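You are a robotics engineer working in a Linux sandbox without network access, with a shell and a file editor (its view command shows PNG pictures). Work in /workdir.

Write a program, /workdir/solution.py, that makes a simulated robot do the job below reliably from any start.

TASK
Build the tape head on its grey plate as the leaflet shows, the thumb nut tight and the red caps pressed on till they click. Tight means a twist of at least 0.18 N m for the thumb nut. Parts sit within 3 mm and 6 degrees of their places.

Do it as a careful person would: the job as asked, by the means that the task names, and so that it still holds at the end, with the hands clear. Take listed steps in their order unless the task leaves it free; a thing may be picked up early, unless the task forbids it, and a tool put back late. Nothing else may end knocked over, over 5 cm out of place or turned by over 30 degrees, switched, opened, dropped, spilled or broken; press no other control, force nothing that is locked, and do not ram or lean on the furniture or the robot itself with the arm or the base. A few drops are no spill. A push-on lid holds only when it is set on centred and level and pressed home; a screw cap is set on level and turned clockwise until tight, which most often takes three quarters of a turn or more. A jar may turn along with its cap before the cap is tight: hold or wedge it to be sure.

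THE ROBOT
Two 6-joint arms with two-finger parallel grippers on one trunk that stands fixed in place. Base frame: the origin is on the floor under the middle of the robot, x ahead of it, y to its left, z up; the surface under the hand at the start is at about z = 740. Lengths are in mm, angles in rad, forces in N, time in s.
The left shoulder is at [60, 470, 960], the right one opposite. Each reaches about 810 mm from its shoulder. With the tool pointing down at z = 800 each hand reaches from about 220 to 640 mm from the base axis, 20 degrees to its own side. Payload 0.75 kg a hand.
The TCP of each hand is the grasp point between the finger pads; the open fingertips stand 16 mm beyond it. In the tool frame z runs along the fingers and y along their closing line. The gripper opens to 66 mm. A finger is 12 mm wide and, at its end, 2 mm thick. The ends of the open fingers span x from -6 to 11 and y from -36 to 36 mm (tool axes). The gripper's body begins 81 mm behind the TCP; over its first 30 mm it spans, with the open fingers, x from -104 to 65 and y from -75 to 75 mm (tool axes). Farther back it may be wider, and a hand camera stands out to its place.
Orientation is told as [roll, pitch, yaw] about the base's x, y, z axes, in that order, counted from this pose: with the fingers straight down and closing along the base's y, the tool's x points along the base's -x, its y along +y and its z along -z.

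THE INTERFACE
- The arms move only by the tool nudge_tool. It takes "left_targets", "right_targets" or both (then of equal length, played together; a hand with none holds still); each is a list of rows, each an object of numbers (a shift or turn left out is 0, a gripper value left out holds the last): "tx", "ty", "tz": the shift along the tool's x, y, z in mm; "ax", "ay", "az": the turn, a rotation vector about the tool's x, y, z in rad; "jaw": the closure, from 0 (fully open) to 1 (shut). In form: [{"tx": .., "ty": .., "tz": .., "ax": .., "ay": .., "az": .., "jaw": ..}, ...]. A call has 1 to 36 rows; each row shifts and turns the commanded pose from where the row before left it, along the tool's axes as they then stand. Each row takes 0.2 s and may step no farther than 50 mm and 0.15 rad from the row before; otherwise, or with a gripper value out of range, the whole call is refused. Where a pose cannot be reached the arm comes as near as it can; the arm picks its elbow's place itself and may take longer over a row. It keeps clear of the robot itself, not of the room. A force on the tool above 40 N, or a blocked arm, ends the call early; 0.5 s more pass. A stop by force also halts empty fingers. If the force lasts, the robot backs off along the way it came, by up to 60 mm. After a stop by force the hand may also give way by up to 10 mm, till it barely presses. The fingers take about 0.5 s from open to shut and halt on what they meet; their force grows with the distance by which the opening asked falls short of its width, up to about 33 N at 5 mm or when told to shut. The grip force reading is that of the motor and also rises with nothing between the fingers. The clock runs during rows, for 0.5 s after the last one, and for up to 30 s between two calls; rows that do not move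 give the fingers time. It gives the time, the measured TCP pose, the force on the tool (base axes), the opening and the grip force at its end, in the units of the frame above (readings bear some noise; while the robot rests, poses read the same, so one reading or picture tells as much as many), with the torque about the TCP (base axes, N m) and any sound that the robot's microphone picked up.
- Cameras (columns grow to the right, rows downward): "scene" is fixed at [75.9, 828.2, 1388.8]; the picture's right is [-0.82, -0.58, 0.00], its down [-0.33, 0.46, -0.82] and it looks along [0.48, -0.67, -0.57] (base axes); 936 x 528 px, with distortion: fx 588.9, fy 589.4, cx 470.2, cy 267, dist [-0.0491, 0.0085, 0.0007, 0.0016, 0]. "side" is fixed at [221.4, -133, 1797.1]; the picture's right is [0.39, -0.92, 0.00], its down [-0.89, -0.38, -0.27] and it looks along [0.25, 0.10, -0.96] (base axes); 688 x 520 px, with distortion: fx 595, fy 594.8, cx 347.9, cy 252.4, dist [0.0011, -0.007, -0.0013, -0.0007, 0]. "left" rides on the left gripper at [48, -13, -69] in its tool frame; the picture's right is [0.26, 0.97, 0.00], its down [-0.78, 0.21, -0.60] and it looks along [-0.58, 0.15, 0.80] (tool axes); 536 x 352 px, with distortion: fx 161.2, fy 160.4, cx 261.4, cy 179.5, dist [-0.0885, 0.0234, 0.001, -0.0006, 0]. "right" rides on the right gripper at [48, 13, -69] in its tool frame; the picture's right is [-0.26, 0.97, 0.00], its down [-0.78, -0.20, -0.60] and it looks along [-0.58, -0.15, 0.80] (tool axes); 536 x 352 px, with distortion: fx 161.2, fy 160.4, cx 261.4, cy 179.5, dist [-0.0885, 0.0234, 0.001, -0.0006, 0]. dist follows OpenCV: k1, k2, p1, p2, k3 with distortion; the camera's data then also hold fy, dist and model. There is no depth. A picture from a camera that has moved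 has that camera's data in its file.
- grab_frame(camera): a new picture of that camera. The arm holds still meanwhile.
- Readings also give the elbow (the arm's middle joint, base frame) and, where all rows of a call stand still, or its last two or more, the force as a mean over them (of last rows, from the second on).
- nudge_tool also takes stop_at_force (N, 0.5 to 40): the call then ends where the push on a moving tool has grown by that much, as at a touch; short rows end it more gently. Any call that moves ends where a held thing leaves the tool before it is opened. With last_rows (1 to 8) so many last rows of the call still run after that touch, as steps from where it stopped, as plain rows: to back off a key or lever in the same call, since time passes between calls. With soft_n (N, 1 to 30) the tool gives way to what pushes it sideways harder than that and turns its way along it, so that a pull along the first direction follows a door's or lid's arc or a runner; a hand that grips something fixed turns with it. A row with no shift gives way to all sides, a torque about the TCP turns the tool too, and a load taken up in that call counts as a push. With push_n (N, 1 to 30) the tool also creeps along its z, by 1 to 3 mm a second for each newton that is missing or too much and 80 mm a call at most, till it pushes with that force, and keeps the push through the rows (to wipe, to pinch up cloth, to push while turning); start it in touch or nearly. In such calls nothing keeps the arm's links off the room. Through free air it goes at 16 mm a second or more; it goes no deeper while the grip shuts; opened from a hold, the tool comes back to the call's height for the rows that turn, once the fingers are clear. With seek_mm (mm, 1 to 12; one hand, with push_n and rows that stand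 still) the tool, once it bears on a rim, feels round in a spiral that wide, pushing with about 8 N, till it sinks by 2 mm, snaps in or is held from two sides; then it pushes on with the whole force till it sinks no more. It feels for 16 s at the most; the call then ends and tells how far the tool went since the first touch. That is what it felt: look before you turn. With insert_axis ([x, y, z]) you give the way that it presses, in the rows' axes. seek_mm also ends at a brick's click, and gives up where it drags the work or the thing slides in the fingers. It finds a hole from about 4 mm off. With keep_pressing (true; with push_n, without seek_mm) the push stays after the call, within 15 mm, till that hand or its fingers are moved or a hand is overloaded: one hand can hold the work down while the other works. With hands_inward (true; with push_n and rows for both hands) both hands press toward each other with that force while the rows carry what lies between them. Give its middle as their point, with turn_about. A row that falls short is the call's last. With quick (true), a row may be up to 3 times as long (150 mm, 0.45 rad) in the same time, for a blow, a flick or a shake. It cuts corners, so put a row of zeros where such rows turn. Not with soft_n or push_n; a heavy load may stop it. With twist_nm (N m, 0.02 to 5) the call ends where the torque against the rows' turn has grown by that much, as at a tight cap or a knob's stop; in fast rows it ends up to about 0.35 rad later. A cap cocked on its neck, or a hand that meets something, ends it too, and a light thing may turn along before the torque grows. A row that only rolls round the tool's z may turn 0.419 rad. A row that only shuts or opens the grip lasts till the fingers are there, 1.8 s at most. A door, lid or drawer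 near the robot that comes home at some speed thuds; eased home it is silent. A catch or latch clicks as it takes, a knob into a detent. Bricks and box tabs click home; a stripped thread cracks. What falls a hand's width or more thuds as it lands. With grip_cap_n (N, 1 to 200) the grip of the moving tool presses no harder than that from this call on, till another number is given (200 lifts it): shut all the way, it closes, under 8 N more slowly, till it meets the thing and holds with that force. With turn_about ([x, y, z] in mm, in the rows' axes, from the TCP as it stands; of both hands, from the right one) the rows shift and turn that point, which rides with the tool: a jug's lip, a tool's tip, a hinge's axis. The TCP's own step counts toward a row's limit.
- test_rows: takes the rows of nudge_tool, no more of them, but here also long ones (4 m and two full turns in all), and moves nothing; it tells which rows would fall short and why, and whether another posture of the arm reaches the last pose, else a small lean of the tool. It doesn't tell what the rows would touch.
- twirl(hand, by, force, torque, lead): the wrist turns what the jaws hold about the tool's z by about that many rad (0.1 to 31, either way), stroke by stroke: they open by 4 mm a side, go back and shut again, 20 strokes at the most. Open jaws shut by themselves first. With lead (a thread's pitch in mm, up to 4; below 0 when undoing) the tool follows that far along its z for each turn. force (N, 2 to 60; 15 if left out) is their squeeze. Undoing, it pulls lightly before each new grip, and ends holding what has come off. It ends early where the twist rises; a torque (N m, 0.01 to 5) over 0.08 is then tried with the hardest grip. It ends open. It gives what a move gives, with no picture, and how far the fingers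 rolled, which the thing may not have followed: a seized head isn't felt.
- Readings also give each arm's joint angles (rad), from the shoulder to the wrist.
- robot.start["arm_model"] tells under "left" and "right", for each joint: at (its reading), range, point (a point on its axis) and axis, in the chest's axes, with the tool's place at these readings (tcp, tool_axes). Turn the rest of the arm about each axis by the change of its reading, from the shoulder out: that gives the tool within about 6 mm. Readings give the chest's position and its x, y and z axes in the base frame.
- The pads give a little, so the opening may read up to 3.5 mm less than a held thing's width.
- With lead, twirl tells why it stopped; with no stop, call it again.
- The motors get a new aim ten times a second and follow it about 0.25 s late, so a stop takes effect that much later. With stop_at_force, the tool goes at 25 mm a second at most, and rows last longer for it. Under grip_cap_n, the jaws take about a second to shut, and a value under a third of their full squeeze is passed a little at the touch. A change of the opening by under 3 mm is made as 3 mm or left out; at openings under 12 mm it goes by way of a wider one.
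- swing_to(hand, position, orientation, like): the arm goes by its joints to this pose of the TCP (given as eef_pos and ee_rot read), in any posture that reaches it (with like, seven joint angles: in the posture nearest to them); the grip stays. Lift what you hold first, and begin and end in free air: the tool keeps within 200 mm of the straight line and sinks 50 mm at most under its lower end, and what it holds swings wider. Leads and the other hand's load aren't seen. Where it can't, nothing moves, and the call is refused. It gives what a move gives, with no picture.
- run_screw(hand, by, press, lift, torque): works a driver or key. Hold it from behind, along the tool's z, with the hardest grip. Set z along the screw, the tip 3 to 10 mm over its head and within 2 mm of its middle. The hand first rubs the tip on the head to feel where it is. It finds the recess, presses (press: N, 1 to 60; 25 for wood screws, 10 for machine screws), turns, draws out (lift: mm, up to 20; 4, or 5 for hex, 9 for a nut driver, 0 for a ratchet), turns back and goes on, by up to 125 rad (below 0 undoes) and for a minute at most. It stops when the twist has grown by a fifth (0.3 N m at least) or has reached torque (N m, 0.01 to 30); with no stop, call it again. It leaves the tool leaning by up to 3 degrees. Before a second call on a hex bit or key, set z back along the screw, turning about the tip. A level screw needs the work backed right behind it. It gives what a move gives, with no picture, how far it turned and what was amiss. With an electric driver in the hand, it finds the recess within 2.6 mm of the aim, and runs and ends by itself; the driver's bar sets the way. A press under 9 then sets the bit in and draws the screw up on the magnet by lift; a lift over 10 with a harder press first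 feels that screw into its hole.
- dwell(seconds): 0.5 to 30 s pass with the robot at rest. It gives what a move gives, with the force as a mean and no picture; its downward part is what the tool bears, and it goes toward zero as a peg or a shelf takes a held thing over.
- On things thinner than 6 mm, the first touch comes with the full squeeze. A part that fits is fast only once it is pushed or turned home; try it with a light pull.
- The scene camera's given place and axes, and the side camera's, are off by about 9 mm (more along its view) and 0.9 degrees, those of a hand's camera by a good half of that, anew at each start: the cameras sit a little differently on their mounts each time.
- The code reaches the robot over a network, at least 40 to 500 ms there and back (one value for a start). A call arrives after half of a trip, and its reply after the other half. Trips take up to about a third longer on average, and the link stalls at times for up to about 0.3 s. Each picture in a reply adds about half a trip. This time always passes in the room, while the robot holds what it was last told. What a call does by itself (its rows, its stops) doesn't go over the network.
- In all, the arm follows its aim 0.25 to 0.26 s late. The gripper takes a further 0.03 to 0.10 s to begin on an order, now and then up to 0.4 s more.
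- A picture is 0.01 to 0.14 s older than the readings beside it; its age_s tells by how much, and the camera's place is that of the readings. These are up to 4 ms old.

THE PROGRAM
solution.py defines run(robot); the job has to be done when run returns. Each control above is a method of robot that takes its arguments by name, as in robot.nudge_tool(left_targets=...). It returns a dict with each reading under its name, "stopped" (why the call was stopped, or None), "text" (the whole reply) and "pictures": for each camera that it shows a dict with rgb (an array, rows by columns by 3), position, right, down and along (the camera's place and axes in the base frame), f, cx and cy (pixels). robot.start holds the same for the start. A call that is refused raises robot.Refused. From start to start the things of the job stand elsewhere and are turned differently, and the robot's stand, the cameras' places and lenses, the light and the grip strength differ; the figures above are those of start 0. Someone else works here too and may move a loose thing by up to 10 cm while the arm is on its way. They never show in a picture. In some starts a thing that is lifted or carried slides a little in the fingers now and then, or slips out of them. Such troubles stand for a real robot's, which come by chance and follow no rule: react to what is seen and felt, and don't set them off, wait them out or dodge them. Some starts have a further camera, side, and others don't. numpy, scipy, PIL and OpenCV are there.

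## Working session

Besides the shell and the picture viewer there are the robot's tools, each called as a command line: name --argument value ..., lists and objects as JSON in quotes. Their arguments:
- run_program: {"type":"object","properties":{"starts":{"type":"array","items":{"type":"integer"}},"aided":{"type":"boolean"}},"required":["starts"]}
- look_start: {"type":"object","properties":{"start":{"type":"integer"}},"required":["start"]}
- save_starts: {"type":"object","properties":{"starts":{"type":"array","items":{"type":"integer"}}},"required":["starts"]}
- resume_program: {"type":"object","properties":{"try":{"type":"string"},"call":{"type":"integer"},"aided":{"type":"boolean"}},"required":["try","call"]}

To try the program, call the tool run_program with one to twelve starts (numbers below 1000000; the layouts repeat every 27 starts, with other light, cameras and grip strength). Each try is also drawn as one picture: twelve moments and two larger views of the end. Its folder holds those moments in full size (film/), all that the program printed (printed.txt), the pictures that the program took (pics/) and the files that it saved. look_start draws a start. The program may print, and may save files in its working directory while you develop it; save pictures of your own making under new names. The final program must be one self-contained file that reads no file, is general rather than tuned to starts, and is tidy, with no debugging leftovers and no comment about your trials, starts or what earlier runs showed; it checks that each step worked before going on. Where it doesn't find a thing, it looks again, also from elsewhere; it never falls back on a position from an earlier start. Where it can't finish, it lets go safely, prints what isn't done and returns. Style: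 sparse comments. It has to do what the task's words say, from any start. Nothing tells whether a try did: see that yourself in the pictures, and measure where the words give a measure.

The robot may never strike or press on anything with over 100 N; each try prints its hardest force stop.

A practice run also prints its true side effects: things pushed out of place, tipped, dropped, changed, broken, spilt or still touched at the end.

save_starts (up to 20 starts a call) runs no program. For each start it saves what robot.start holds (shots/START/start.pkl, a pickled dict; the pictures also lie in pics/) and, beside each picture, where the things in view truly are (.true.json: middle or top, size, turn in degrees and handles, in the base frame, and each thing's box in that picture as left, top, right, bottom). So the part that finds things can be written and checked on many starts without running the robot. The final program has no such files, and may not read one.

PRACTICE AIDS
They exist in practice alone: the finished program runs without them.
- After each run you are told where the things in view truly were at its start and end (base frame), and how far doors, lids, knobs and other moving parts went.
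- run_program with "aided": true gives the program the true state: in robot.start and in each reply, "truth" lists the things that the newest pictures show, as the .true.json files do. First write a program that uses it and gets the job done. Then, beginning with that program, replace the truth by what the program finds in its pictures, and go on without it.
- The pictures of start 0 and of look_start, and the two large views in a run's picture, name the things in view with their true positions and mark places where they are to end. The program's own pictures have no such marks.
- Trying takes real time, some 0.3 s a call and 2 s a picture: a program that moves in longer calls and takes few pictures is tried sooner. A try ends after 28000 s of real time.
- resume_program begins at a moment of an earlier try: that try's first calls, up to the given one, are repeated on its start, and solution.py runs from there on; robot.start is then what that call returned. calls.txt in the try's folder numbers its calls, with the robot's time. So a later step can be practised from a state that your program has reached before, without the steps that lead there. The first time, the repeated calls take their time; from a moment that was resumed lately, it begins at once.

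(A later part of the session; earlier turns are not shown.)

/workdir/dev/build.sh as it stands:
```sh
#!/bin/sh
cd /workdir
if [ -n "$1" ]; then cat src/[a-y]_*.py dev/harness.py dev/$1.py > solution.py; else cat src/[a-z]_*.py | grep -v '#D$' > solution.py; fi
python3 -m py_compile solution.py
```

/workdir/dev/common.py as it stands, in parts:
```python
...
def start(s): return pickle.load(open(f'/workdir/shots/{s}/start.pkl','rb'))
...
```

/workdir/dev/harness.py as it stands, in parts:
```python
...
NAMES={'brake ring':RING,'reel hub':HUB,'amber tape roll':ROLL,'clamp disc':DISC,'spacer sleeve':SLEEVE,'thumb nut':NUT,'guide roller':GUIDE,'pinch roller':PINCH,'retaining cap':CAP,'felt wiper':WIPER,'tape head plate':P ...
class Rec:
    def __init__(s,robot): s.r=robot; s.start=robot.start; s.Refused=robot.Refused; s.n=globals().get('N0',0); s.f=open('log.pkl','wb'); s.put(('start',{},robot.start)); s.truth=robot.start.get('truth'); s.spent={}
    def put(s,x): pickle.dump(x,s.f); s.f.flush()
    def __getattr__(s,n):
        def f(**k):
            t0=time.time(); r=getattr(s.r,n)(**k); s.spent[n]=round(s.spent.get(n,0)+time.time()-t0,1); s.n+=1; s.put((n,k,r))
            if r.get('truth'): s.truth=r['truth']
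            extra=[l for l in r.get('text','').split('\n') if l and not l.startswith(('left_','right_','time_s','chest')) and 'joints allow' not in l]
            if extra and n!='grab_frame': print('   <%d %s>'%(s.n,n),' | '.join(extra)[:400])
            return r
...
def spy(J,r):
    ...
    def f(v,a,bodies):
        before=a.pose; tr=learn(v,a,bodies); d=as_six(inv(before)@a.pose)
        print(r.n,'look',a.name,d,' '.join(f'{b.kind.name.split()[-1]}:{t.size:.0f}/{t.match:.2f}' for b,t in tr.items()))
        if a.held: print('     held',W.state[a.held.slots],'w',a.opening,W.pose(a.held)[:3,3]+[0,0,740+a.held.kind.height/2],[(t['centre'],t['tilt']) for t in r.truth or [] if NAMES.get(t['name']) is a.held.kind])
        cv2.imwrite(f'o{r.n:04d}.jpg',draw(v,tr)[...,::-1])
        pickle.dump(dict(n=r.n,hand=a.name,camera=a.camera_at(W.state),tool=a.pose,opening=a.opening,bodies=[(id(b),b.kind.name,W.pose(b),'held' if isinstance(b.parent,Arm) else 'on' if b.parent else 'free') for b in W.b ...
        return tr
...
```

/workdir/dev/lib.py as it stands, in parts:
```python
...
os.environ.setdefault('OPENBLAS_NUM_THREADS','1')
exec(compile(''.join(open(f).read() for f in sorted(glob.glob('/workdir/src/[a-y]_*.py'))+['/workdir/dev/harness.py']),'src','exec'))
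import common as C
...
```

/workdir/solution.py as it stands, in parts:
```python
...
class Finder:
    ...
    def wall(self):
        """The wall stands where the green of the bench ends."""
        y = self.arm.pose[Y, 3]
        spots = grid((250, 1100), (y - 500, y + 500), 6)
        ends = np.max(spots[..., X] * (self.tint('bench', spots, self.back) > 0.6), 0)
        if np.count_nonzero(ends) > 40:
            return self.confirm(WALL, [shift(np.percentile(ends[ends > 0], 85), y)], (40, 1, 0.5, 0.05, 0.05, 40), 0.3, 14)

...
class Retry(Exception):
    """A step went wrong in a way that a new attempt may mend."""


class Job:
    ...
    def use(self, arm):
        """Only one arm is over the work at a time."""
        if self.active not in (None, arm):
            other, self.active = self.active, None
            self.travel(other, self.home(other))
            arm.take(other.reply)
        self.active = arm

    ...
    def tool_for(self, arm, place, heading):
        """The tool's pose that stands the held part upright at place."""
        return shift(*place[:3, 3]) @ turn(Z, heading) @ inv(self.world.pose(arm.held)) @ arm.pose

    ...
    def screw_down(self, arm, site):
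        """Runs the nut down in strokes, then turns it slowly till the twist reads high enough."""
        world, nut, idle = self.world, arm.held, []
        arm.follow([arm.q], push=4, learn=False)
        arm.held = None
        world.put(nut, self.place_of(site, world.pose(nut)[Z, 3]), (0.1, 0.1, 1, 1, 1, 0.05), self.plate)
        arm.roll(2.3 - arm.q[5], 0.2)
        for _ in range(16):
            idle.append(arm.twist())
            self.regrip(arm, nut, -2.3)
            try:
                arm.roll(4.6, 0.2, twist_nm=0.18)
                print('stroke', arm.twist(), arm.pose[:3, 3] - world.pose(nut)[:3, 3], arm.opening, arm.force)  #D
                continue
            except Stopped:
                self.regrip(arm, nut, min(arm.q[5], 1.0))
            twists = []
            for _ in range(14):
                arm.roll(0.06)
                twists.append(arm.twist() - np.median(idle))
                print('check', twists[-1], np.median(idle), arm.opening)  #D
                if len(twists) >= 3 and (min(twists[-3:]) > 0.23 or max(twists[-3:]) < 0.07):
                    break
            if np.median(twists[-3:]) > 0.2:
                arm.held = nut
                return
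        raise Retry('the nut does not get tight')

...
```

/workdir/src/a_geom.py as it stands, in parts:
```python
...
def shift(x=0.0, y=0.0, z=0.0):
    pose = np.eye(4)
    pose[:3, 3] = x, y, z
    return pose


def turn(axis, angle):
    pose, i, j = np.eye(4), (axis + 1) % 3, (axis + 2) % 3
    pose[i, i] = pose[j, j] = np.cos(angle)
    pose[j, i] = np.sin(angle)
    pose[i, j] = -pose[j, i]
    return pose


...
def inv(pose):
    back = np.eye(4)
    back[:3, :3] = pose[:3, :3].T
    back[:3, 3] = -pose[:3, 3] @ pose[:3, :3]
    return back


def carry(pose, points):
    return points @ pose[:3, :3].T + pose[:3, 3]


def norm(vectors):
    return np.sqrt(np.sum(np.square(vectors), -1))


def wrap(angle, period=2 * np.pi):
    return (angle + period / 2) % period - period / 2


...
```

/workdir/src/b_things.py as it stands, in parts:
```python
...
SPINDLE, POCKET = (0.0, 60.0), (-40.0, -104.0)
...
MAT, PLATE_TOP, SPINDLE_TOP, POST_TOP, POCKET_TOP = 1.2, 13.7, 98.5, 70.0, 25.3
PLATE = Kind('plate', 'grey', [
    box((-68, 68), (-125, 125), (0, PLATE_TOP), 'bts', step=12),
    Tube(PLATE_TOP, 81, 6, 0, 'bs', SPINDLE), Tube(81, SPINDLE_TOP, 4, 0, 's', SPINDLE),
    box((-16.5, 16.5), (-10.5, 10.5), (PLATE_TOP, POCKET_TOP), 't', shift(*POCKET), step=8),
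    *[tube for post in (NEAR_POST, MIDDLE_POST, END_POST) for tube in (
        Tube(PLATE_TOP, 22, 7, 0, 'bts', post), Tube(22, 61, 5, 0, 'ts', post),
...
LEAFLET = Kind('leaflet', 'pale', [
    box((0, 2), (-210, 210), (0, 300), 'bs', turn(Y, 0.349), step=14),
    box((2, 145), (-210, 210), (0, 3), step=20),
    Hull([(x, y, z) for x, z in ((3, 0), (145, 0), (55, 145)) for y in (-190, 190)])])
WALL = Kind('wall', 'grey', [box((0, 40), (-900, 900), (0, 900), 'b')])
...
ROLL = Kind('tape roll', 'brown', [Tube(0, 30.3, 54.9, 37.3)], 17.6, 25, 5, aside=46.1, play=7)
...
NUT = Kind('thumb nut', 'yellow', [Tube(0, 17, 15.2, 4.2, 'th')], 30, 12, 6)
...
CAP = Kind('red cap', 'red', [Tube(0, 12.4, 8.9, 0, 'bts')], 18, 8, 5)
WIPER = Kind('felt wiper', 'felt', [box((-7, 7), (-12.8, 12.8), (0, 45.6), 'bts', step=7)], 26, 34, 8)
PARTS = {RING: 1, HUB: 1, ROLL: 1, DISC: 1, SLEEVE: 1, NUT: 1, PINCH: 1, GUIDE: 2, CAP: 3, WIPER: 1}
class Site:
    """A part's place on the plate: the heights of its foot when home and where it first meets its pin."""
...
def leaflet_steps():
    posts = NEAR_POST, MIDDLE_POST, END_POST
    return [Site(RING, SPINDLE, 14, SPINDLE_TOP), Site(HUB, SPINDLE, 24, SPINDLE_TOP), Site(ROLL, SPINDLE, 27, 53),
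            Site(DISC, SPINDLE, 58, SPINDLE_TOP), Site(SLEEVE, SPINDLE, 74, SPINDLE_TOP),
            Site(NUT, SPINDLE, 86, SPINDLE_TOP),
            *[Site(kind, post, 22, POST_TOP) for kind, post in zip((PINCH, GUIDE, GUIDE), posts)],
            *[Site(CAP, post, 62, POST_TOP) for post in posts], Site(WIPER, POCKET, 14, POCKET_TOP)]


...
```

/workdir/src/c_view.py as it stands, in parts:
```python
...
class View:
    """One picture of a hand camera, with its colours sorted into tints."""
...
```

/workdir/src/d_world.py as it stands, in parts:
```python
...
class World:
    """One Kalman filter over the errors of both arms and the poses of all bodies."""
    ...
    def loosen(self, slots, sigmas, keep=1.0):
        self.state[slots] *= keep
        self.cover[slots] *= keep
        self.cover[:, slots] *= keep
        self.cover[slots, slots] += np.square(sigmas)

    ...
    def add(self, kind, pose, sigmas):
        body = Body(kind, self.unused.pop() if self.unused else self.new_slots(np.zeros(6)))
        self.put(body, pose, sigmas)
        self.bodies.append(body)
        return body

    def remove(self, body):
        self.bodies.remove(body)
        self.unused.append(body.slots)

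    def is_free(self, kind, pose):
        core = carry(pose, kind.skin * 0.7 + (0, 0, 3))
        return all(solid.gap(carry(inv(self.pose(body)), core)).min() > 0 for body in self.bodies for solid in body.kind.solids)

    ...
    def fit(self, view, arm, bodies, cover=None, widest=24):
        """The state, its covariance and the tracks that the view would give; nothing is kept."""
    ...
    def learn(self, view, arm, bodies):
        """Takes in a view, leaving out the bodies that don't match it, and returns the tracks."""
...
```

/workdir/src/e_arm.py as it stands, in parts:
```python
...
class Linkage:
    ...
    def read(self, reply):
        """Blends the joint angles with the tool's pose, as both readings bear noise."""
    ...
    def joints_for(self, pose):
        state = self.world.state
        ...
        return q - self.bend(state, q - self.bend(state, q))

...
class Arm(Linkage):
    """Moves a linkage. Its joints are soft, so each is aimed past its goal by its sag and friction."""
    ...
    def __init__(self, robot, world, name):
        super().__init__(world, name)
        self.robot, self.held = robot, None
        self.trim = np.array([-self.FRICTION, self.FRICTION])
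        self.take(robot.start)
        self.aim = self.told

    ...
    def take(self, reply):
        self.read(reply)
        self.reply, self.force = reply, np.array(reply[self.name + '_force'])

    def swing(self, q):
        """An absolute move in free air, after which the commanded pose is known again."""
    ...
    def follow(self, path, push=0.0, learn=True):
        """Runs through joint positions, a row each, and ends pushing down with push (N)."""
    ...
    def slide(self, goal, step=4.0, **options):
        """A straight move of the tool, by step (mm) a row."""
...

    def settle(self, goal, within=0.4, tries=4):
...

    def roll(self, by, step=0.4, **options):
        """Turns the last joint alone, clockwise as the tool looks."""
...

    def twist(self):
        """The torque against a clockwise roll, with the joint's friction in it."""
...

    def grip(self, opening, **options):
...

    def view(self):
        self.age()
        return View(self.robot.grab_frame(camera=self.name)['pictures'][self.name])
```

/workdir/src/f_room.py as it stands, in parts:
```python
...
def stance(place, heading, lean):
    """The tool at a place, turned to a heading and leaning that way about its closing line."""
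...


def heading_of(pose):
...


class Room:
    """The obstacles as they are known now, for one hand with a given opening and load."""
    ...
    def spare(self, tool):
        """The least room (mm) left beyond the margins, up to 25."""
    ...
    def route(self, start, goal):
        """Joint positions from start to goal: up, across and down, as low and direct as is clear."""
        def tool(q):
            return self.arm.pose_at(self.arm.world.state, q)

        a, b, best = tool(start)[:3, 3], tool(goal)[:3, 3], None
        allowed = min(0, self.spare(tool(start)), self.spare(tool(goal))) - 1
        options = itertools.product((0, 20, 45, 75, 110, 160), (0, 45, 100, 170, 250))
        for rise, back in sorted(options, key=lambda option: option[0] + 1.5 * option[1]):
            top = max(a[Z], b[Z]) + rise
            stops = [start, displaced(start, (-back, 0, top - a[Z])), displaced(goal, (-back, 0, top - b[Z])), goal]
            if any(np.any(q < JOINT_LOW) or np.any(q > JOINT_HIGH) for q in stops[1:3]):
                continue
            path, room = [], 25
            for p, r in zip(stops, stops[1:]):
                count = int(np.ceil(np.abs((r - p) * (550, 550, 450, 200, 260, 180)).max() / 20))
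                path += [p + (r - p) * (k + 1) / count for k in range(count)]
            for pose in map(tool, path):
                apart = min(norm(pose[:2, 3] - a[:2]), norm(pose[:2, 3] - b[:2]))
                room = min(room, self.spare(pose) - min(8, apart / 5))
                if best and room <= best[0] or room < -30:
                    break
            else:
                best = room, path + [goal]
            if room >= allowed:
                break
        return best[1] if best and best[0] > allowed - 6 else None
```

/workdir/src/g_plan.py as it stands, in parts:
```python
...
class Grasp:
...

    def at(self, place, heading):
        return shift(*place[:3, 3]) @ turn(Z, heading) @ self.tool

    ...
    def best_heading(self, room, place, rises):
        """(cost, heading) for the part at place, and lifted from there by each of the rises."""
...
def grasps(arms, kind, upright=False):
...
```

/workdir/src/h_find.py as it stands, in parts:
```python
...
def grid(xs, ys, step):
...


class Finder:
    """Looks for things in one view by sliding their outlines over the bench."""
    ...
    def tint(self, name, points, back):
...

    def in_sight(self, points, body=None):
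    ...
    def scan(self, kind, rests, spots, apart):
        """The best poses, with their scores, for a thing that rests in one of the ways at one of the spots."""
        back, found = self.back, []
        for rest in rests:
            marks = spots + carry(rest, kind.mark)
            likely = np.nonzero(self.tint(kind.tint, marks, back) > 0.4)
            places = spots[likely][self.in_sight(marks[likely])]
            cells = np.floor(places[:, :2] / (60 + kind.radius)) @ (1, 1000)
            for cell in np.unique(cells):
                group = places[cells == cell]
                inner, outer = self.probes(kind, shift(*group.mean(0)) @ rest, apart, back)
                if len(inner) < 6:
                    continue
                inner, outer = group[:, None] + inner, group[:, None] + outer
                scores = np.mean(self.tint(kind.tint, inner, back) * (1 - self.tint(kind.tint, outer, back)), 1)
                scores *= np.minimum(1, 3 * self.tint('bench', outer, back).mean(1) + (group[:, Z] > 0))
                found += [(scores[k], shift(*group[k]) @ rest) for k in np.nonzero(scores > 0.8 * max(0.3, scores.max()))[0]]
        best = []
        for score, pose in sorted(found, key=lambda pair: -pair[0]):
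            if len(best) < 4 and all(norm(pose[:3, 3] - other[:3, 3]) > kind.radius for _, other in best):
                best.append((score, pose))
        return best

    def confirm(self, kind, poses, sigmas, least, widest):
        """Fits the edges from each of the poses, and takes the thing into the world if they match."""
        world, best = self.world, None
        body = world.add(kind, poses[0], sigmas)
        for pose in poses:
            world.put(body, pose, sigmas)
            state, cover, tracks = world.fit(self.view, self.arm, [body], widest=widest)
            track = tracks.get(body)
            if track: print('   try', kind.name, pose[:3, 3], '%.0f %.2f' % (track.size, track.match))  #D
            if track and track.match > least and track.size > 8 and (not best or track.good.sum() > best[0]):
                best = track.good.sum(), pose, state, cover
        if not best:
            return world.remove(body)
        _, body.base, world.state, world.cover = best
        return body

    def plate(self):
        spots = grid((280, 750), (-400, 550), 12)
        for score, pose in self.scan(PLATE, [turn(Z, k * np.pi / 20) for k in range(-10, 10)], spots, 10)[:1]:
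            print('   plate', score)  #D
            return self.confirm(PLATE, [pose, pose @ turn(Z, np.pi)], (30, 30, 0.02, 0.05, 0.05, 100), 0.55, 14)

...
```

```bash
cd /workdir; python3 - <<'E'
p='src/b_things.py'; s=open(p).read()
s=s.replace("Site(ROLL, SPINDLE, 27, 53)","Site(ROLL, SPINDLE, 27.5, 53)").replace("Site(kind, post, 22, POST_TOP)","Site(kind, post, 24, POST_TOP)").replace("Site(CAP, post, 62, POST_TOP)","Site(CAP, post, 63, POST_TOP)")
open(p,'w').write(s)

p='src/h_find.py'; s=open(p).read()
a=s.index("    def plate(self):")
s=s[:a]+'''    def front_edge(self):
        """Where the green of the bench begins, ahead of the robot."""
        y = self.arm.pose[Y, 3]
        spots = grid((150, 700), (y - 150, y + 150), 3)
        green = self.tint('bench', spots, self.back) > 0.6
        starts = spots[green.argmax(0), 0, X][green.sum(0) > 15]
        return np.median(starts) if len(starts) > 30 else None

    def plate(self, front):
        spots = grid((front + 100, front + 300), (-300, 500), 10)
        for score, pose in self.scan(PLATE, [turn(Z, k * np.pi / 24) for k in range(-12, 12)], spots, 9)[:1]:
            print('   plate', score)  #D
            return self.confirm(PLATE, [pose, pose @ turn(Z, np.pi)], (30, 30, 0.02, 0.05, 0.05, 100), 0.55, 14)

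    def leaflet(self, plate):
        x, y = self.world.pose(plate)[:2, 3]
        spots = grid((x + 72, x + 160), (y - 80, y + 80), 6)
        for score, pose in self.scan(LEAFLET, [turn(Z, k * 0.04) for k in range(-4, 5)], spots, 6)[:1]:
            print('   leaflet', score)  #D
            return self.confirm(LEAFLET, [pose], (20, 20, 1, 3, 10, 60), 0.45, 8)

    def parts(self, kinds, spots):
        """Adds the loose parts that stand at any of the spots and are near enough to be told apart."""
        distance, found = norm(spots - inv(self.back)[:3, 3]), []
        for kind in kinds:
            near = spots[distance < min(600, 38 * kind.radius)]
            rests = [turn(Z, k * np.pi / 6) for k in range(6 if kind is WIPER else 1)]
            found += [(score * kind.radius ** 0.2, score, kind, pose) for score, pose in self.scan(kind, rests, near, 2.8)]
        for _, score, kind, pose in sorted(found, key=lambda entry: -entry[0]):
            if score > 0.45 and self.in_sight(carry(pose, kind.mark[None])).all() and self.world.is_free(kind, pose):
                print('   score %.2f' % score, end='')  #D
                self.confirm(kind, [pose], (20, 20, 0.02, 0.05, 0.05, 300 if kind is WIPER else 0.05), 0.55, 5)
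'''
s=s.replace("'%.0f %.2f' % (track.size, track.match))","'%.0f %.2f %d' % (track.size, track.match, track.good.sum()))")
s=s.replace("""                scores = np.mean(self.tint(kind.tint, inner, back) * (1 - self.tint(kind.tint, outer, back)), 1)
""","""                edge = self.tint(kind.tint, inner, back) * (1 - self.tint(kind.tint, outer, back))
                scores = edge.mean(1)
""")
open(p,'w').write(s)

p='src/e_arm.py'; s=open(p).read()
s=s.replace("""        self.reply, self.force = reply, np.array(reply[self.name + '_force'])
""","""        self.reply, self.force = reply, np.array(reply[self.name + '_force'])
        self.heard += str(reply.get('heard') or '')
""").replace("self.robot, self.held = robot, None","self.robot, self.held, self.heard = robot, None, ''")
open(p,'w').write(s)

p='src/f_room.py'; s=open(p).read()
old=s[s.index("            path, room = [], 25"):s.index("            if room >= allowed:")]
new='''            legs, room = [], 25
            for p, r in zip(stops, stops[1:]):
                count = int(np.ceil(np.abs((r - p) * (550, 550, 450, 200, 260, 180)).max() / 20))
                legs.append([p + (r - p) * (k + 1) / count for k in range(count)])
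            for pose in map(tool, itertools.chain(*legs)):
                apart = min(norm(pose[:2, 3] - a[:2]), norm(pose[:2, 3] - b[:2]))
                room = min(room, self.spare(pose) - min(8, apart / 5))
                if best and room <= best[0] or room < -30:
                    break
            else:
                up, across, down = legs
                best = room, up + across[:2] + across[2:-2][1::2] + across[2:][-2:] + down + [goal]
'''
s=s.replace(old,new)
open(p,'w').write(s)

p='src/g_plan.py'; s=open(p).read()
s=s.replace('''    def at(self, place, heading):''','''    def slack(self, along, across, up, about_along, about_across):
        """Sigmas for the held part's own axes, from those along and across the finger pads."""
        sigmas = np.array([along, across, up, about_along, about_across, 3])
        return sigmas[[1, 0, 2, 4, 3, 5]] if self.across else sigmas

    def at(self, place, heading):''')
open(p,'w').write(s)
E
cat > src/j_job.py <<'E'

# ---------------------------------------------------------------- getting about and looking

class Retry(Exception):
    """A step went wrong in a way that a new attempt may mend."""


# From the plate's middle: the arm's side, the tool's place, its heading and its lean.
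LOOKOUTS = ((1, (-90, 290, 170), 0, 0), (1, (50, 345, 130), 0, 0.35), (-1, (-80, -160, 200), 0.3, 0),
            (-1, (-90, -340, 150), 0.2, 0), (-1, (40, -345, 130), 0.2, 0.35), (1, (-110, 0, 150), -0.2, 0))


class Station:
    """The two arms and what they know of the bench."""

    def __init__(self, robot):
        self.robot, self.world = robot, World()
        self.arms = [Arm(robot, self.world, name) for name in ('left', 'right')]
        self.mishaps = Retry, Stopped, robot.Refused
        self.active = self.plate = self.front = self.area = self.grasp = self.lost_at = None

    def loose(self, kind=None):
        return [body for body in self.world.bodies if body.kind in PARTS and not body.parent and kind in (None, body.kind)]

    def missing(self):
        return [kind for kind, count in PARTS.items() if sum(body.kind is kind for body in self.world.bodies) < count]

    def home(self, arm):
        return stance((270, 400 * arm.side, 230), 0, 0)

    def use(self, arm):
        """Only one arm is over the work at a time."""
        if self.active not in (None, arm):
            self.travel(self.active, self.home(self.active))
            if arm:
                arm.take(self.active.reply)
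        self.active = arm

    def travel(self, arm, goal):
        load = (arm.held.kind, inv(arm.pose) @ self.world.pose(arm.held)) if arm.held else None
        route = Room(self.world, arm, arm.opening, load).route(arm.q, arm.joints_for(goal))
        if route is None:
            raise Retry('there is no clear way')
        arm.follow(route)

    def forget(self, part):
        self.lost_at = self.world.pose(part)[:2, 3]
        print('FORGET', part.kind.name, self.lost_at)  #D
        self.world.remove(part)

    def look(self, arm, kinds=()):
        """Brings the world up to date with a new picture, and returns how each body matches it."""
        world, view = self.world, arm.view()
        if arm.held:
            self.watch_load(arm, view)
        tracks = world.learn(view, arm, world.bodies)
        for part in self.loose():
            if part in tracks and tracks[part].match < 0.2 and tracks[part].size > 14 + part.kind.radius:
                self.forget(part)
        if kinds or self.missing():
            Finder(world, arm, view).parts(kinds or self.missing(), self.area)
        return tracks

    def watch_load(self, arm, view):
        """A part has slid in the fingers if its edges fit much better when it is free to."""
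        world, part, slack = self.world, arm.held, self.grasp.slack(4, 0.1, 4, 3, 100)
        cover = world.cover.copy()
        cover[part.slots, part.slots] += slack ** 2
        fits = [world.fit(view, arm, [part], option)[2].get(part) for option in (None, cover)]
        print('   load', [track and (int(track.good.sum()), round(track.match, 2)) for track in fits])  #D
        if all(fits) and fits[1].good.sum() > 1.25 * fits[0].good.sum() + 4:
            print('SLID')  #D
            world.loosen(part.slots, slack)

    def find_plate(self):
        """Finds the bench's front edge, the plate, and the leaflet that stands against the wall."""
        world, (left, right) = self.world, self.arms
        for arm in self.arms:
            world.learn(View(self.robot.start['pictures'][arm.name]), arm, [arm.jaws])
        right.swing(right.joints_for(self.home(right)))
        left.swing(left.joints_for(stance((280, 130, 220), 0, 0)))
        self.active = left
        for ahead, y in itertools.product((110, 70), (130, 0, 260)):
            self.front = self.front or Finder(world, left, left.view()).front_edge()
            self.travel(left, stance((self.front + ahead if self.front else 280, y, 220), 0, 0))
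            finder = Finder(world, left, left.view())
            world.learn(finder.view, left, world.bodies)
            self.plate = self.plate or self.front and finder.plate(self.front)
            leaflet = self.plate and finder.leaflet(self.plate)
            if leaflet:
                x, y = (world.pose(leaflet) @ shift(155))[:2, 3]
                world.add(WALL, shift(x, y), (12, 1, 0.5, 0.05, 0.05, 15))
                self.front = finder.front_edge() or self.front
                y = world.pose(self.plate)[Y, 3]
                self.area = grid((self.front, x), (y - 490, y + 490), 3).reshape(-1, 3)
                return finder.parts(PARTS, self.area)
        raise Retry('the plate and its leaflet were not found')

    def search(self, wanted, kinds=()):
        """Goes round the lookouts, and then round them a little aside, till nothing is wanted."""
        middle, lookouts = self.world.pose(self.plate)[:3, 3], LOOKOUTS
        if self.lost_at is not None:
            lookouts = sorted(LOOKOUTS, key=lambda lookout: norm((middle + lookout[1])[:2] + (50, 0) - self.lost_at))
        for aside in ((0, 0, 0), (45, 60, -20), (-30, -70, -30)):
            for side, place, heading, lean in lookouts:
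                if not wanted():
                    return
                arm = self.arms[side < 0]
                self.use(arm)
                if arm.opening < 60:
                    arm.grip(66)
                try:
                    self.travel(arm, stance(middle + place + np.multiply(aside, (1, side, 1)), heading, lean))
                except Retry:
                    continue
                self.look(arm, kinds)


# ---------------------------------------------------------------- the job

class Job(Station):
    def __init__(self, robot):
        super().__init__(robot)
        self.sites = leaflet_steps()

    def place_of(self, site, height=None):
        pose = self.world.pose(self.plate) @ shift(*site.at, site.seat if height is None else height)
        return pose @ turn(Z, np.pi / 2) if site.kind is WIPER else pose

    def tool_for(self, arm, place, heading):
        """The tool's pose that stands the held part upright at place."""
        return shift(*place[:3, 3]) @ turn(Z, heading) @ inv(self.world.pose(arm.held)) @ arm.pose

    # ---- planning

    def rate(self, options, place, rises, ignore):
        rooms = {}
        for grasp in options:
            key = grasp.arm, grasp.opening
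            rooms[key] = rooms.get(key) or Room(self.world, *key, ignore=ignore)
            cost, heading = grasp.best_heading(rooms[key], place, rises)
            if heading is not None:
                yield grasp, (cost, heading)

    def free_spots(self, part):
        plate, radius = self.world.pose(self.plate)[:2, 3], part.kind.radius
        cloud = Room(self.world, self.arms[0], 66, ignore=[part]).cloud
        cloud = cloud[cloud[:, Z] < 60, :2]
        spots = np.array(list(itertools.product(np.arange(self.front + radius + 14, plate[X] + 60, 12),
                                                np.arange(-240, 400, 15.0))))
        room = np.array([norm(cloud - spot).min() for spot in spots]) - radius
        reach = np.max([norm(spots - arm.shoulder[:2, 3]) - 30 * (arm.side < 0) for arm in self.arms], 0)
        cost = reach + 3 * np.maximum(0, 35 - room) + 3 * np.maximum(0, self.front + radius + 35 - spots[:, X])
        chosen = []
        for k in np.argsort(cost):
            if room[k] > 6 and len(chosen) < 8 and all(norm(spots[k] - other) > 35 for other in chosen):
                chosen.append(spots[k])
        turns = np.arange(4 if part.kind is WIPER else 1) * np.pi / 4
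        return [shift(*spot) @ turn(Z, facing) for spot in chosen for facing in turns]

    def plan(self, part, site):
        """Cost, grasp and heading to pick a part up, and where to bring it: to its site or to a spot on the way."""
        kind, here = part.kind, self.world.pose(part)
        lift = site.entry - site.seat
        options = grasps(self.arms, kind)
        picks = dict(self.rate(options, here, (0, 45), [part]))
        fitting = [grasp for grasp in options if kind is not NUT or grasp.lean == 0]
        ends = dict(self.rate(fitting, self.place_of(site), (10 * (kind is ROLL), lift / 2 + 5, lift + 20),
                              [part] + [s.part for s in self.sites if kind is ROLL]))
        plans = [(picks[grasp][0] + ends[grasp][0], grasp, picks[grasp][1], None, ends[grasp][1])
                 for grasp in picks if grasp in ends]
        if min([plan[0] for plan in plans], default=np.inf) > 3:
            for place in self.free_spots(part):
                there = dict(self.rate({*picks, *ends}, place, (0, 45), [part]))
                onward = min([there[grasp][0] + ends[grasp][0] for grasp in ends if grasp in there], default=np.inf)
                plans += [(picks[grasp][0] + there[grasp][0] + onward + 1.5, grasp, picks[grasp][1], place, there[grasp][1])
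                          for grasp in picks if grasp in there and np.isfinite(onward)]
        return min(plans, key=lambda plan: plan[0], default=(np.inf,))

    # ---- handling

    def pick(self, part, grasp, heading):
        arm, world = grasp.arm, self.world
        self.use(arm)

        def goal(rise):
            place = world.pose(part)
            facing = heading
            if part.kind is WIPER:
                facing += wrap(np.arctan2(place[1, 0], place[0, 0]) - heading, np.pi / 2)
            return shift(z=rise) @ grasp.at(place, facing)

        def sight(doubt, least):
            world.loosen(part.slots, (doubt, doubt, 0, 0, 0, 20 * doubt * (part.kind is WIPER)))
            track = self.look(arm).get(part)
            if part in world.bodies and track and track.match < least:
                self.forget(part)
            if part not in world.bodies:
                raise Retry('it is not where it was')

        self.travel(arm, goal(45))
        arm.grip(grasp.opening)
        sight(3, 0.3)
        for rise in (20, 8):
            arm.slide(goal(rise))
        sight(0.3, 0.3)
        arm.slide(goal(3))
        arm.settle(goal(0), 0.7)
        arm.grip(0)
        if not -5 < arm.opening - grasp.width < 2.5:
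            arm.grip(grasp.opening)
            self.forget(part)
            raise Retry('the fingers did not close on it')
        hold = inv(arm.pose) @ shift(*world.pose(part)[:3, 3]) @ turn(Z, heading_of(arm.pose))
        hold[Y, 3] = inv(grasp.tool)[Y, 3]
        world.put(part, arm.pose @ hold @ turn(Z, -grasp.across * np.pi / 2), grasp.slack(1.5, 0.2, 0.5, 4, 15), arm)
        arm.held, self.grasp = part, grasp
        arm.slide(shift(z=20) @ arm.pose, step=6)
        self.look(arm)

    def holds(self, arm):
        return arm.held is not None and arm.opening > self.grasp.width - 7

    def release(self, arm, pose, sigmas, parent, rise):
        part, arm.held = arm.held, None
        self.world.put(part, pose, sigmas, parent)
        arm.grip(self.grasp.opening)
        arm.slide(shift(z=rise) @ arm.pose, step=8)
        return self.look(arm).get(part)

    def set_down(self, arm, place, heading):
        world, part = self.world, arm.held
        heading -= self.grasp.across * np.pi / 2
        self.travel(arm, shift(z=20) @ self.tool_for(arm, place, heading))
        self.look(arm)
        for rise in (8, 3, 0, -1):
            arm.slide(shift(z=rise) @ self.tool_for(arm, place, heading), learn=rise > 0)
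        self.release(arm, shift(*world.pose(part)[:2, 3]) @ turn(Z, heading),
                     (2, 2, 0.02, 0.05, 0.05, 30 if part.kind is WIPER else 0.05), None, 45)

    def insert(self, arm, site, heading):
        world, kind, part = self.world, site.kind, arm.held
        heading -= self.grasp.across * np.pi / 2

        def over(height):
            facing = heading
            if kind is WIPER:
                facing += wrap(heading_of(self.place_of(site)) - heading, np.pi)
            return self.tool_for(arm, self.place_of(site, height), facing)

        def miss(height):
            pose = world.pose(part)
            return np.r_[pose[:3, 3] - self.place_of(site, height)[:3, 3], pose[:2, 2] * 1000]

        self.travel(arm, over(site.entry + 20))
        self.look(arm)
        end = site.seat + 8 * (kind is ROLL)
        heights = [h for h in site.entry - np.array([1, 4, 8, 13, 19, 27, 40, 55, 70]) if h > end + 2] + [end, end - 1.5]
        for _ in range(4):
            for rise in (12, 7, 4):
                arm.slide(over(site.entry + rise), step=3)
            self.look(arm)
            arm.settle(over(site.entry + 2))
            print('aligned', miss(site.entry + 2))  #D
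            for height in heights:
                arm.slide(over(height), step=3, learn=False)
                print(height, miss(height), arm.force)  #D
                if miss(height)[Z] > 3:
                    break
            if miss(site.entry)[Z] < -2.5:
                break
            print('BLOCKED')  #D
        else:
            raise Retry('it does not go on')
        if kind is CAP:
            self.press_home(arm, over)
        if kind is NUT:
            self.screw_down(arm, site)
        track = self.release(arm, self.place_of(site), (0.2, 0.2, 2, 3, 3, 0.05), self.plate, site.entry - site.seat + 20)
        print('seated', world.state[part.slots], track and (track.size, track.match))  #D
        site.part = part

    def press_home(self, arm, over):
        """Pushes harder and harder till the cap clicks, and then once more."""
        arm.heard, clicked = '', False
        for push in (6, 11, 16, 21, 26):
            arm.follow([arm.joints_for(over(self.world.pose(arm.held)[Z, 3] - 1))], push=push, learn=False)
            print(push, self.world.pose(arm.held)[Z, 3], arm.force)  #D
            if clicked or arm.force[Z] > 28:
                break
            clicked = 'snap' in arm.heard or 'click' in arm.heard
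        arm.follow([arm.q], learn=False)

    def screw_down(self, arm, site):
        """Runs the nut down in strokes, then turns it slowly till the twist reads high enough."""
        world, nut, idle = self.world, arm.held, []
        arm.follow([arm.q], push=4, learn=False)
        arm.held = None
        world.put(nut, self.place_of(site, world.pose(nut)[Z, 3]), (0.1, 0.1, 1, 1, 1, 0.05), self.plate)
        arm.roll(2.3 - arm.q[5], 0.2)
        for _ in range(16):
            idle.append(arm.twist())
            self.regrip(arm, nut, -2.3)
            try:
                arm.roll(4.6, 0.2, twist_nm=0.18)
                print('stroke', arm.twist(), arm.pose[:3, 3] - world.pose(nut)[:3, 3], arm.opening, arm.force)  #D
                continue
            except Stopped:
                self.regrip(arm, nut, min(arm.q[5], 1.0))
            twists, opening = [0, 0], arm.opening
            for _ in range(12):
                arm.roll(0.06)
                twists.append(arm.twist() - np.median(idle))
                print('check', twists[-1], np.median(idle), arm.opening)  #D
                if sorted(twists)[-2] > 0.23 or arm.opening < opening - 1.5 or len(twists) > 5 and max(twists) < 0.07:
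                    break
            if sorted(twists)[-2] > 0.22 and world.pose(nut)[Z, 3] < site.seat + 2:
                arm.held = nut
                return
        raise Retry('the nut does not get tight')

    def regrip(self, arm, nut, twist):
        arm.grip(NUT.width + 16)
        arm.roll(twist - arm.q[5])
        self.world.loosen(nut.slots, (0, 0, 1, 0, 0, 0))
        self.look(arm)
        goal = stance(self.world.pose(nut)[:3, 3] + (0, 0, 15), heading_of(arm.pose), 0)
        arm.slide(goal)
        arm.settle(goal, 0.6)
        print('regrip', arm.pose[:3, 3] - goal[:3, 3], self.world.pose(nut)[Z, 3])  #D
        arm.grip(0)

    def advance(self, site):
        """Brings a part to its site, or a stage nearer to it."""
        self.search(lambda: not self.loose(site.kind))
        plans = [(self.plan(part, site), part) for part in self.loose(site.kind)]
        plans = [pair for pair in plans if np.isfinite(pair[0][0])]
        if not plans:
            raise Retry('there is none within reach')
        (cost, grasp, heading, spot, last_heading), part = min(plans, key=lambda pair: pair[0][0])
        print('PLAN', site.kind.name, cost, grasp.arm.name, grasp.lean, grasp.across, heading, None if spot is None else spot[:2, 3], last_heading)  #D
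        self.pick(part, grasp, heading)
        if spot is None:
            self.insert(grasp.arm, site, last_heading)
        else:
            self.set_down(grasp.arm, spot, last_heading)

    def recover(self):
        """Frees the hand after a mishap. What it still holds is set down on the bench."""
        arm = self.active
        if arm.held and not self.holds(arm):
            self.forget(arm.held)
            arm.held = None
        if not arm.held and arm.opening < 10:
            arm.grip(30)
        if arm.pose[Z, 3] < 130:
            arm.slide(shift(z=min(80, 150 - arm.pose[Z, 3])) @ arm.pose, step=8)
        self.look(arm)
        if arm.held:
            spots = [(*rating, place) for place in self.free_spots(arm.held)
                     for _, rating in self.rate([self.grasp], place, (0, 45), ())]
            if not spots:
                raise Retry('there is no room to set it down')
            _, heading, place = min(spots, key=lambda spot: spot[0])
            self.set_down(arm, place, heading)

    def fill(self, site):
        trouble = None
        for _ in range(12):
            try:
                if trouble:
                    self.recover()
                trouble = None
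                self.advance(site)
            except self.mishaps as error:
                print('TROUBLE', repr(error))  #D
                trouble = error
            if site.part:
                return
        raise Retry(f'{site.kind.name}: {trouble}')
E
cat > dev/expS.py <<'E'
def run(robot):
    r=Rec(robot); J=Job(r); W=J.world; spy(J,r)
    J.find_plate(); J.search(J.missing,PARTS)
    report(J,r)
    print(r.spent)
E
cat >> dev/harness.py <<'E'

def report(J,r):
    W=J.world; T=[t for t in r.known.values() if t['name'] in NAMES]; out=[]
    P=W.pose(J.plate); used=set(); errs=[0]
    tp=[t for t in T if t['name']=='tape head plate']
    off=np.r_[P[:2,3]-tp[0]['centre'][:2]] if tp else np.zeros(2)
    for t in T:
        c=[(norm(W.pose(b)[:2,3]-t['centre'][:2]-off),i) for i,b in enumerate(W.bodies) if b.kind is NAMES[t['name']]]
        if c and min(c)[0]<20: used.add(min(c)[1]); errs.append(min(c)[0])
        else: out.append(f"MISS {t['name']}{t['centre'][:2]}")
    for i,b in enumerate(W.bodies):
        if b.kind in PARTS and i not in used: out.append(f'FALSE {b.kind.name}{W.pose(b)[:2,3]}')
    f=lambda k:[(inv(P)@W.pose(b))[:3,3].round().tolist()+[round(float(heading_of(W.pose(b))),2)] for b in W.bodies if b.kind is k]
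    print('REPORT',P[:2,3],'off',off,'yaw %.2f'%heading_of(P),'front %.0f'%(J.front-P[0,3]),'err %.1f'%max(errs),'L',f(LEAFLET),'W',f(WALL),' '.join(out),[k.name for k in J.missing()],flush=True)
E
python3 - <<'E'
p='/workdir/dev/harness.py'; s=open(p).read()
s=s.replace("s.truth=robot.start.get('truth'); s.spent={}","s.truth=robot.start.get('truth'); s.spent={}; s.known={}")
s=s.replace("            if r.get('truth'): s.truth=r['truth']\n","            if r.get('truth'): s.truth=r['truth']; s.known.update({(t['name'],tuple(np.round(np.array(t['centre'])/9))):t for t in s.truth})\n")
s=s.replace("        if a.held: print('     held'","        if a.held and a.held in W.bodies: print('     held'")
open(p,'w').write(s)
E
dev/build.sh expS && echo ok
```

```text
ok
```

run_program --starts '[0,2,5,11,12,20,22,24,26,33,41,48]' --aided true

```text
start 0: the program ran to its end; ended at 56 s after 23 calls; force stops 0; side effects: none; picture: runs/015_start0/film.png
truly, at the start (base frame, mm): brake ring middle [561.0, 268.0, 745.0], turned -90.0 degrees; reel hub middle [437.0, 324.0, 757.0], turned -109.0 degrees; amber tape roll middle [586.0, 497.0, 755.0], turned -124.0 degrees; clamp disc middle [684.0, -219.0, 748.0], turned 98.0 degrees; spacer sleeve middle [601.0, -336.0, 746.0], turned -180.0 degrees; guide roller middle [571.0, -93.0, 759.0], turned 84.0 degrees; pinch roller middle [531.0, -148.0, 759.0], turned 178.0 degrees; guide roller middle [485.0, -94.0, 759.0], turned -107.0 degrees; felt wiper middle [476.0, -191.0, 763.0], turned -97.0 degrees; thumb nut middle [476.0, -243.0, 748.0], turned -36.0 degrees; retaining cap middle [402.0, 121.0, 747.0], turned -125.0 degrees; retaining cap middle [416.0, -49.0, 747.0], turned -33.0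 degrees; retaining cap middle [655.0, -301.0, 747.0], turned -97.0 degrees; red plug middle [319.0, -434.0, 746.0], turned -90.0 degrees; red lead middle [433.0, -450.0, 743.0]; red plug middle [319.0, -466.0, 746.0], turned -90.0 degrees
truly, at the end (base frame, mm): brake ring middle [561.0, 268.0, 745.0], turned -90.0 degrees; reel hub middle [437.0, 324.0, 757.0], turned -109.0 degrees; amber tape roll middle [586.0, 497.0, 755.0], turned -124.0 degrees; clamp disc middle [684.0, -219.0, 748.0], turned 98.0 degrees; spacer sleeve middle [601.0, -336.0, 746.0], turned -180.0 degrees; guide roller middle [571.0, -93.0, 759.0], turned 84.0 degrees; pinch roller middle [531.0, -148.0, 759.0], turned 178.0 degrees; guide roller middle [485.0, -94.0, 759.0], turned -107.0 degrees; felt wiper middle [476.0, -191.0, 763.0], turned -97.0 degrees; thumb nut middle [476.0, -243.0, 748.0], turned -36.0 degrees; retaining cap middle [402.0, 121.0, 747.0], turned -125.0 degrees; retaining cap middle [416.0, -49.0, 747.0], turned -33.0 degrees; retaining cap middle [655.0, -301.0, 747.0], turned -97.0 degrees; red plug middle [319.0, -434.0, 746.0], turned -90.0 degrees; red plug middle [319.0, -466.0, 746.0], turned -90.0 degrees; purple plug middle [319.0, -499.0, 746.0], turned -90.0 degrees
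 28 0.80 50
   score 0.83   try reel hub [441.   322.83   0.  ] 60 0.88 248
   score 0.96   try thumb nut [ 486.   -244.17    0.  ] 21 0.97 56
   score 0.91   try guide roller [495.   -97.17   0.  ] 33 0.99 92
   score 0.97   try red cap [426.   -55.17   0.  ] 26 0.97 42
   score 0.93   try red cap [408.   115.83   0.  ] 24 0.77 35
   score 0.69   try felt wiper [ 486.   -196.17    0.  ] 60 0.66 106
   score 0.48   try felt wiper [ 540.   -148.17    0.  ] 27 0.54 41
9 look left [-4.03  1.68  1.35 -2.56  3.   21.88] plate:50/0.77 leaflet:17/0.07 wall:8/0.89 hub:87/0.94 cap:22/0.43
   score 0.47   try brake ring [573.   472.83   0.  ] 30 0.29 17
   score 0.50   try spacer sleeve [675.   526.83   0.  ] 7 0.00 18
   score 0.50   try spacer sleeve [366.   517.83   0.  ] 25 0.43 12
11 look left [ 1.83 -0.77 -0.29  1.74  2.54 -2.54] plate:17/0.65 leaflet:22/0.80 wall:7/0.69
   score 0.96   try tape roll [600.   493.83   0.  ] 139 0.80 202
14 look right [ -4.98 -14.12  -1.42 -15.62  32.36 103.34] plate:108/0.79 leaflet:57/0.32 hub:20/0.91 nut:18/0.92 roller:35/1.00 cap:27/0.88 cap:35/0.81 wiper:44/0.87
   score 0.89   try guide roller [ 579.   -103.17    0.  ] 27 0.99 83
   score 0.83   try pinch roller [ 537.   -157.17    0.  ] 40 1.00 124
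   score 0.68   try spacer sleeve [ 603.   -346.17    0.  ] 5 1.00 29
   score 0.48   try clamp disc [ 690.   -229.17    0.  ] 12 1.00 77
16 look right [-1.23  0.48  0.96  1.79  0.95  1.73] plate:17/0.83 leaflet:43/0.09 wall:6/1.00 nut:26/1.00 roller:5/1.00 cap:44/0.80 wiper:36/0.69 roller:20/0.94 disc:38/0.97
   score 0.88   try spacer sleeve [ 606.   -346.17    0.  ] 10 1.00 51
   score 0.71   try red cap [ 660.   -313.17    0.  ] 17 0.89 47
18 look right [ 1.92  1.34  0.06 -3.89  0.73  3.42] plate:33/0.77 leaflet:68/0.30 wall:12/0.47 roller:68/0.89 roller:39/0.97 disc:59/0.87 sleeve:25/1.00 cap:27/0.98
21 look left [ 0.58  0.37 -0.42  1.68 -2.03 -1.45] plate:150/0.87 leaflet:20/0.90 hub:85/0.87 nut:10/0.94 roller:19/1.00 cap:31/0.91 cap:29/0.87 wiper:49/0.55 roll:50/0.80
   score 0.53   try spacer sleeve [366.   343.83   0.  ] 8 0.70 7
23 look left [ 1.15 -0.54 -0.17 -3.14 -0.68  0.18] plate:55/0.53 wall:8/1.00 hub:84/0.83 roll:69/0.89
   score 0.87   try brake ring [570.   259.83   0.  ] 40 0.93 91
REPORT [541.71  70.45] off [ 6.71 -7.55] yaw -0.01 front -176 err 6.9 L [[104.0, -37.0, -0.0, -0.01]] W [[248.0, -28.0, -0.0, -0.01]] FALSE spacer sleeve[356.97 348.15] []
{'swing_to': 1.8, 'grab_frame': 9.9, 'nudge_tool': 33.7}

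start 2: the program ran to its end; ended at 126 s after 41 calls; force stops 0; side effects: none; picture: runs/015_start2/film.png
truly, at the start (base frame, mm): brake ring middle [488.0, 466.0, 745.0], turned 30.0 degrees; reel hub middle [447.0, 334.0, 757.0], turned -170.0 degrees; amber tape roll middle [623.0, 412.0, 755.0], turned -120.0 degrees; clamp disc middle [714.0, -210.0, 748.0], turned -153.0 degrees; spacer sleeve middle [528.0, -325.0, 746.0], turned 75.0 degrees; guide roller middle [358.0, -209.0, 759.0], turned -100.0 degrees; pinch roller middle [390.0, -36.0, 759.0], turned 83.0 degrees; guide roller middle [637.0, -325.0, 759.0], turned 93.0 degrees; felt wiper middle [470.0, -153.0, 763.0], turned -113.0 degrees; thumb nut middle [598.0, -236.0, 748.0], turned -30.0 degrees; retaining cap middle [586.0, -119.0, 747.0], turned 169.0 degrees; retaining cap middle [405.0, -164.0, 747.0], turned 99.0 degrees; retaining cap middle [539.0, -165.0, 747.0], turned 80.0 degrees; blue plug middle [319.0, -596.0, 746.0], turned -90.0 degrees; blue plug middle [319.0, -564.0, 746.0], turned -90.0 degrees; blue lead middle [433.0, -580.0, 743.0]
truly, at the end (base frame, mm): brake ring middle [488.0, 466.0, 745.0], turned 30.0 degrees; reel hub middle [447.0, 334.0, 757.0], turned -170.0 degrees; amber tape roll middle [623.0, 412.0, 755.0], turned -120.0 degrees; clamp disc middle [714.0, -210.0, 748.0], turned -153.0 degrees; spacer sleeve middle [528.0, -325.0, 746.0], turned 75.0 degrees; guide roller middle [358.0, -209.0, 759.0], turned -100.0 degrees; pinch roller middle [390.0, -36.0, 759.0], turned 83.0 degrees; guide roller middle [637.0, -325.0, 759.0], turned 93.0 degrees; felt wiper middle [470.0, -153.0, 763.0], turned -113.0 degrees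; thumb nut middle [598.0, -236.0, 748.0], turned -30.0 degrees; retaining cap middle [586.0, -119.0, 747.0], turned 169.0 degrees; retaining cap middle [405.0, -164.0, 747.0], turned 99.0 degrees; retaining cap middle [539.0, -165.0, 747.0], turned 80.0 degrees; tape head plate middle [535.0, 78.0, 789.0], turned -90.0 degrees; leaflet middle [711.0, 78.0, 883.0], turned -90.0 degrees; blue carton middle [230.0, 665.0, 751.0], turned -87.0 degrees
GET pinch roller [390.68 -36.83]
   score 0.94   try brake ring [501.   483.84   0.  ] 51 0.39 46
   score 0.89   try pinch roller [393.   -44.16   0.  ] 66 0.84 104
   score 0.46   try thumb nut [504.   480.84   0.  ] 16 0.29 23
21 look left [ 0.94  0.32 -0.96  6.22  0.39 -0.13] plate:52/0.25 wall:7/0.71 roll:65/0.76 hub:94/0.83
   score 0.91   try brake ring [495.   462.84   0.  ] 65 0.72 97
23 look left [ 0.04  0.43  0.77  1.82 -1.14 -1.42] leaflet:10/0.00 wall:5/1.00 roll:115/0.77
26 look right [-0.25  0.01  0.12  0.16 -1.2   0.44] plate:166/0.81 leaflet:67/0.87 wall:8/0.37 nut:8/0.14 sleeve:16/1.00 cap:30/0.49 wiper:59/0.90 roller:21/0.70 cap:23/0.65 cap:21/0.78 disc:30/0.94 roller:34/0.22
28 look right [-0.09 -0.17  0.24 -1.6  -0.34 -1.34] plate:33/0.31 wall:8/1.00 nut:13/0.11 sleeve:22/0.90 cap:23/0.46 wiper:92/0.68 roller:33/0.87 disc:40/0.90
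30 look right [ 0.03  0.01  0.11  0.22 -0.19 -0.16] leaflet:17/0.59 wall:14/0.57 nut:35/0.07 roller:54/0.95 cap:17/0.28 disc:43/0.91
FORGET thumb nut [ 596.71 -228.99]
   score 1.00   try thumb nut [ 600.   -236.16    0.  ] 33 0.80 50
33 look left [ 0.35  0.49 -0.38  5.39  1.11 -0.05] plate:159/0.23 leaflet:18/0.14 wall:3/0.00 roll:24/0.29 hub:97/0.38 wiper:47/0.15 roller:62/0.68 ring:63/0.11
FORGET felt wiper [ 471.57 -153.26]
FORGET brake ring [492.47 464.19]
   score 0.97   try brake ring [495.   474.84   0.  ] 65 0.57 64
35 look left [ 2.01  2.28  0.65  0.86  3.   -6.66] plate:46/0.55 leaflet:63/0.09 wall:5/0.86 roll:61/0.63 hub:85/0.81 ring:10/0.16
   score 0.48   try spacer sleeve [615.   396.84   0.  ] 5 0.21 9
37 look left [ 0.    0.94  0.42 -1.3   0.56 -2.12] plate:59/0.42 leaflet:101/0.24 wall:5/0.81 roll:95/0.75 hub:19/0.87 ring:100/0.10
FORGET brake ring [491.81 472.54]
   score 0.99   try brake ring [489.   465.84   0.  ] 79 0.78 83
   score 0.48   try spacer sleeve [630.   276.84   0.  ] 3 0.15 6
41 look right [-0.3   0.01 -0.32 -0.93 -0.58 -0.02] plate:117/0.83 leaflet:27/0.68 hub:30/0.46 sleeve:11/0.93 cap:30/0.64 roller:15/0.88 cap:14/0.66 roller:61/0.27 nut:2/0.67
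   score 0.82   try felt wiper [ 474.   -158.16    0.  ] 51 0.76 110
   score 0.60   try spacer sleeve [ 363.   -242.16    0.  ] 24 0.57 16
   score 0.48   try guide roller [ 363.   -212.16    0.  ] 68 0.77 85
REPORT [534.8   77.97] off [-0.2  -0.03] yaw 0.01 front -172 err 4.6 L [[104.0, 8.0, -0.0, -0.01]] W [[250.0, 9.0, -0.0, -0.0]] FALSE spacer sleeve[ 362.09 -240.44] []
{'swing_to': 3.0, 'grab_frame': 16.7, 'nudge_tool': 64.5}

start 5: the program ran to its end; ended at 57 s after 26 calls; force stops 0; side effects: none; picture: runs/015_start5/film.png
truly, at the start (base frame, mm): brake ring middle [642.0, 365.0, 745.0], turned 177.0 degrees; reel hub middle [434.0, 478.0, 757.0], turned -138.0 degrees; amber tape roll middle [380.0, 291.0, 755.0], turned 167.0 degrees; clamp disc middle [592.0, -277.0, 748.0], turned -90.0 degrees; spacer sleeve middle [563.0, -191.0, 746.0], turned -5.0 degrees; guide roller middle [290.0, -140.0, 759.0], turned 163.0 degrees; pinch roller middle [372.0, -87.0, 759.0], turned 153.0 degrees; guide roller middle [387.0, -270.0, 759.0], turned 159.0 degrees; felt wiper middle [521.0, -181.0, 763.0], turned -48.0 degrees; thumb nut middle [429.0, -166.0, 748.0], turned 140.0 degrees; retaining cap middle [327.0, -256.0, 747.0], turned 121.0 degrees; retaining cap middle [472.0, -307.0, 747.0], turned 77.0 degrees; retaining cap middle [331.0, 28.0, 747.0], turned 86.0 degrees; tape head plate middle [435.0, 78.0, 789.0], turned -90.0 degrees; leaflet middle [604.0, 97.0, 883.0], turned -87.0 degrees; red plug middle [219.0, -434.0, 746.0], turned -90.0 degrees
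truly, at the end (base frame, mm): brake ring middle [642.0, 365.0, 745.0], turned 177.0 degrees; reel hub middle [434.0, 478.0, 757.0], turned -138.0 degrees; amber tape roll middle [380.0, 291.0, 755.0], turned 167.0 degrees; clamp disc middle [592.0, -277.0, 748.0], turned -90.0 degrees; spacer sleeve middle [563.0, -191.0, 746.0], turned -5.0 degrees; guide roller middle [290.0, -140.0, 759.0], turned 163.0 degrees; pinch roller middle [372.0, -87.0, 759.0], turned 153.0 degrees; guide roller middle [387.0, -270.0, 759.0], turned 159.0 degrees; felt wiper middle [521.0, -181.0, 763.0], turned -48.0 degrees; thumb nut middle [429.0, -166.0, 748.0], turned 140.0 degrees; retaining cap middle [327.0, -256.0, 747.0], turned 121.0 degrees; retaining cap middle [472.0, -307.0, 747.0], turned 77.0 degrees; retaining cap middle [331.0, 28.0, 747.0], turned 86.0 degrees; tape head plate middle [435.0, 78.0, 789.0], turned -90.0 degrees; leaflet middle [604.0, 97.0, 883.0], turned -87.0 degrees; orange carton middle [260.0, 665.0, 751.0], turned -94.0 degrees
 try reel hub [438.   478.59   0.  ] 44 0.89 230
   score 0.71   try felt wiper [ 516.   -184.41    0.  ] 64 0.66 121
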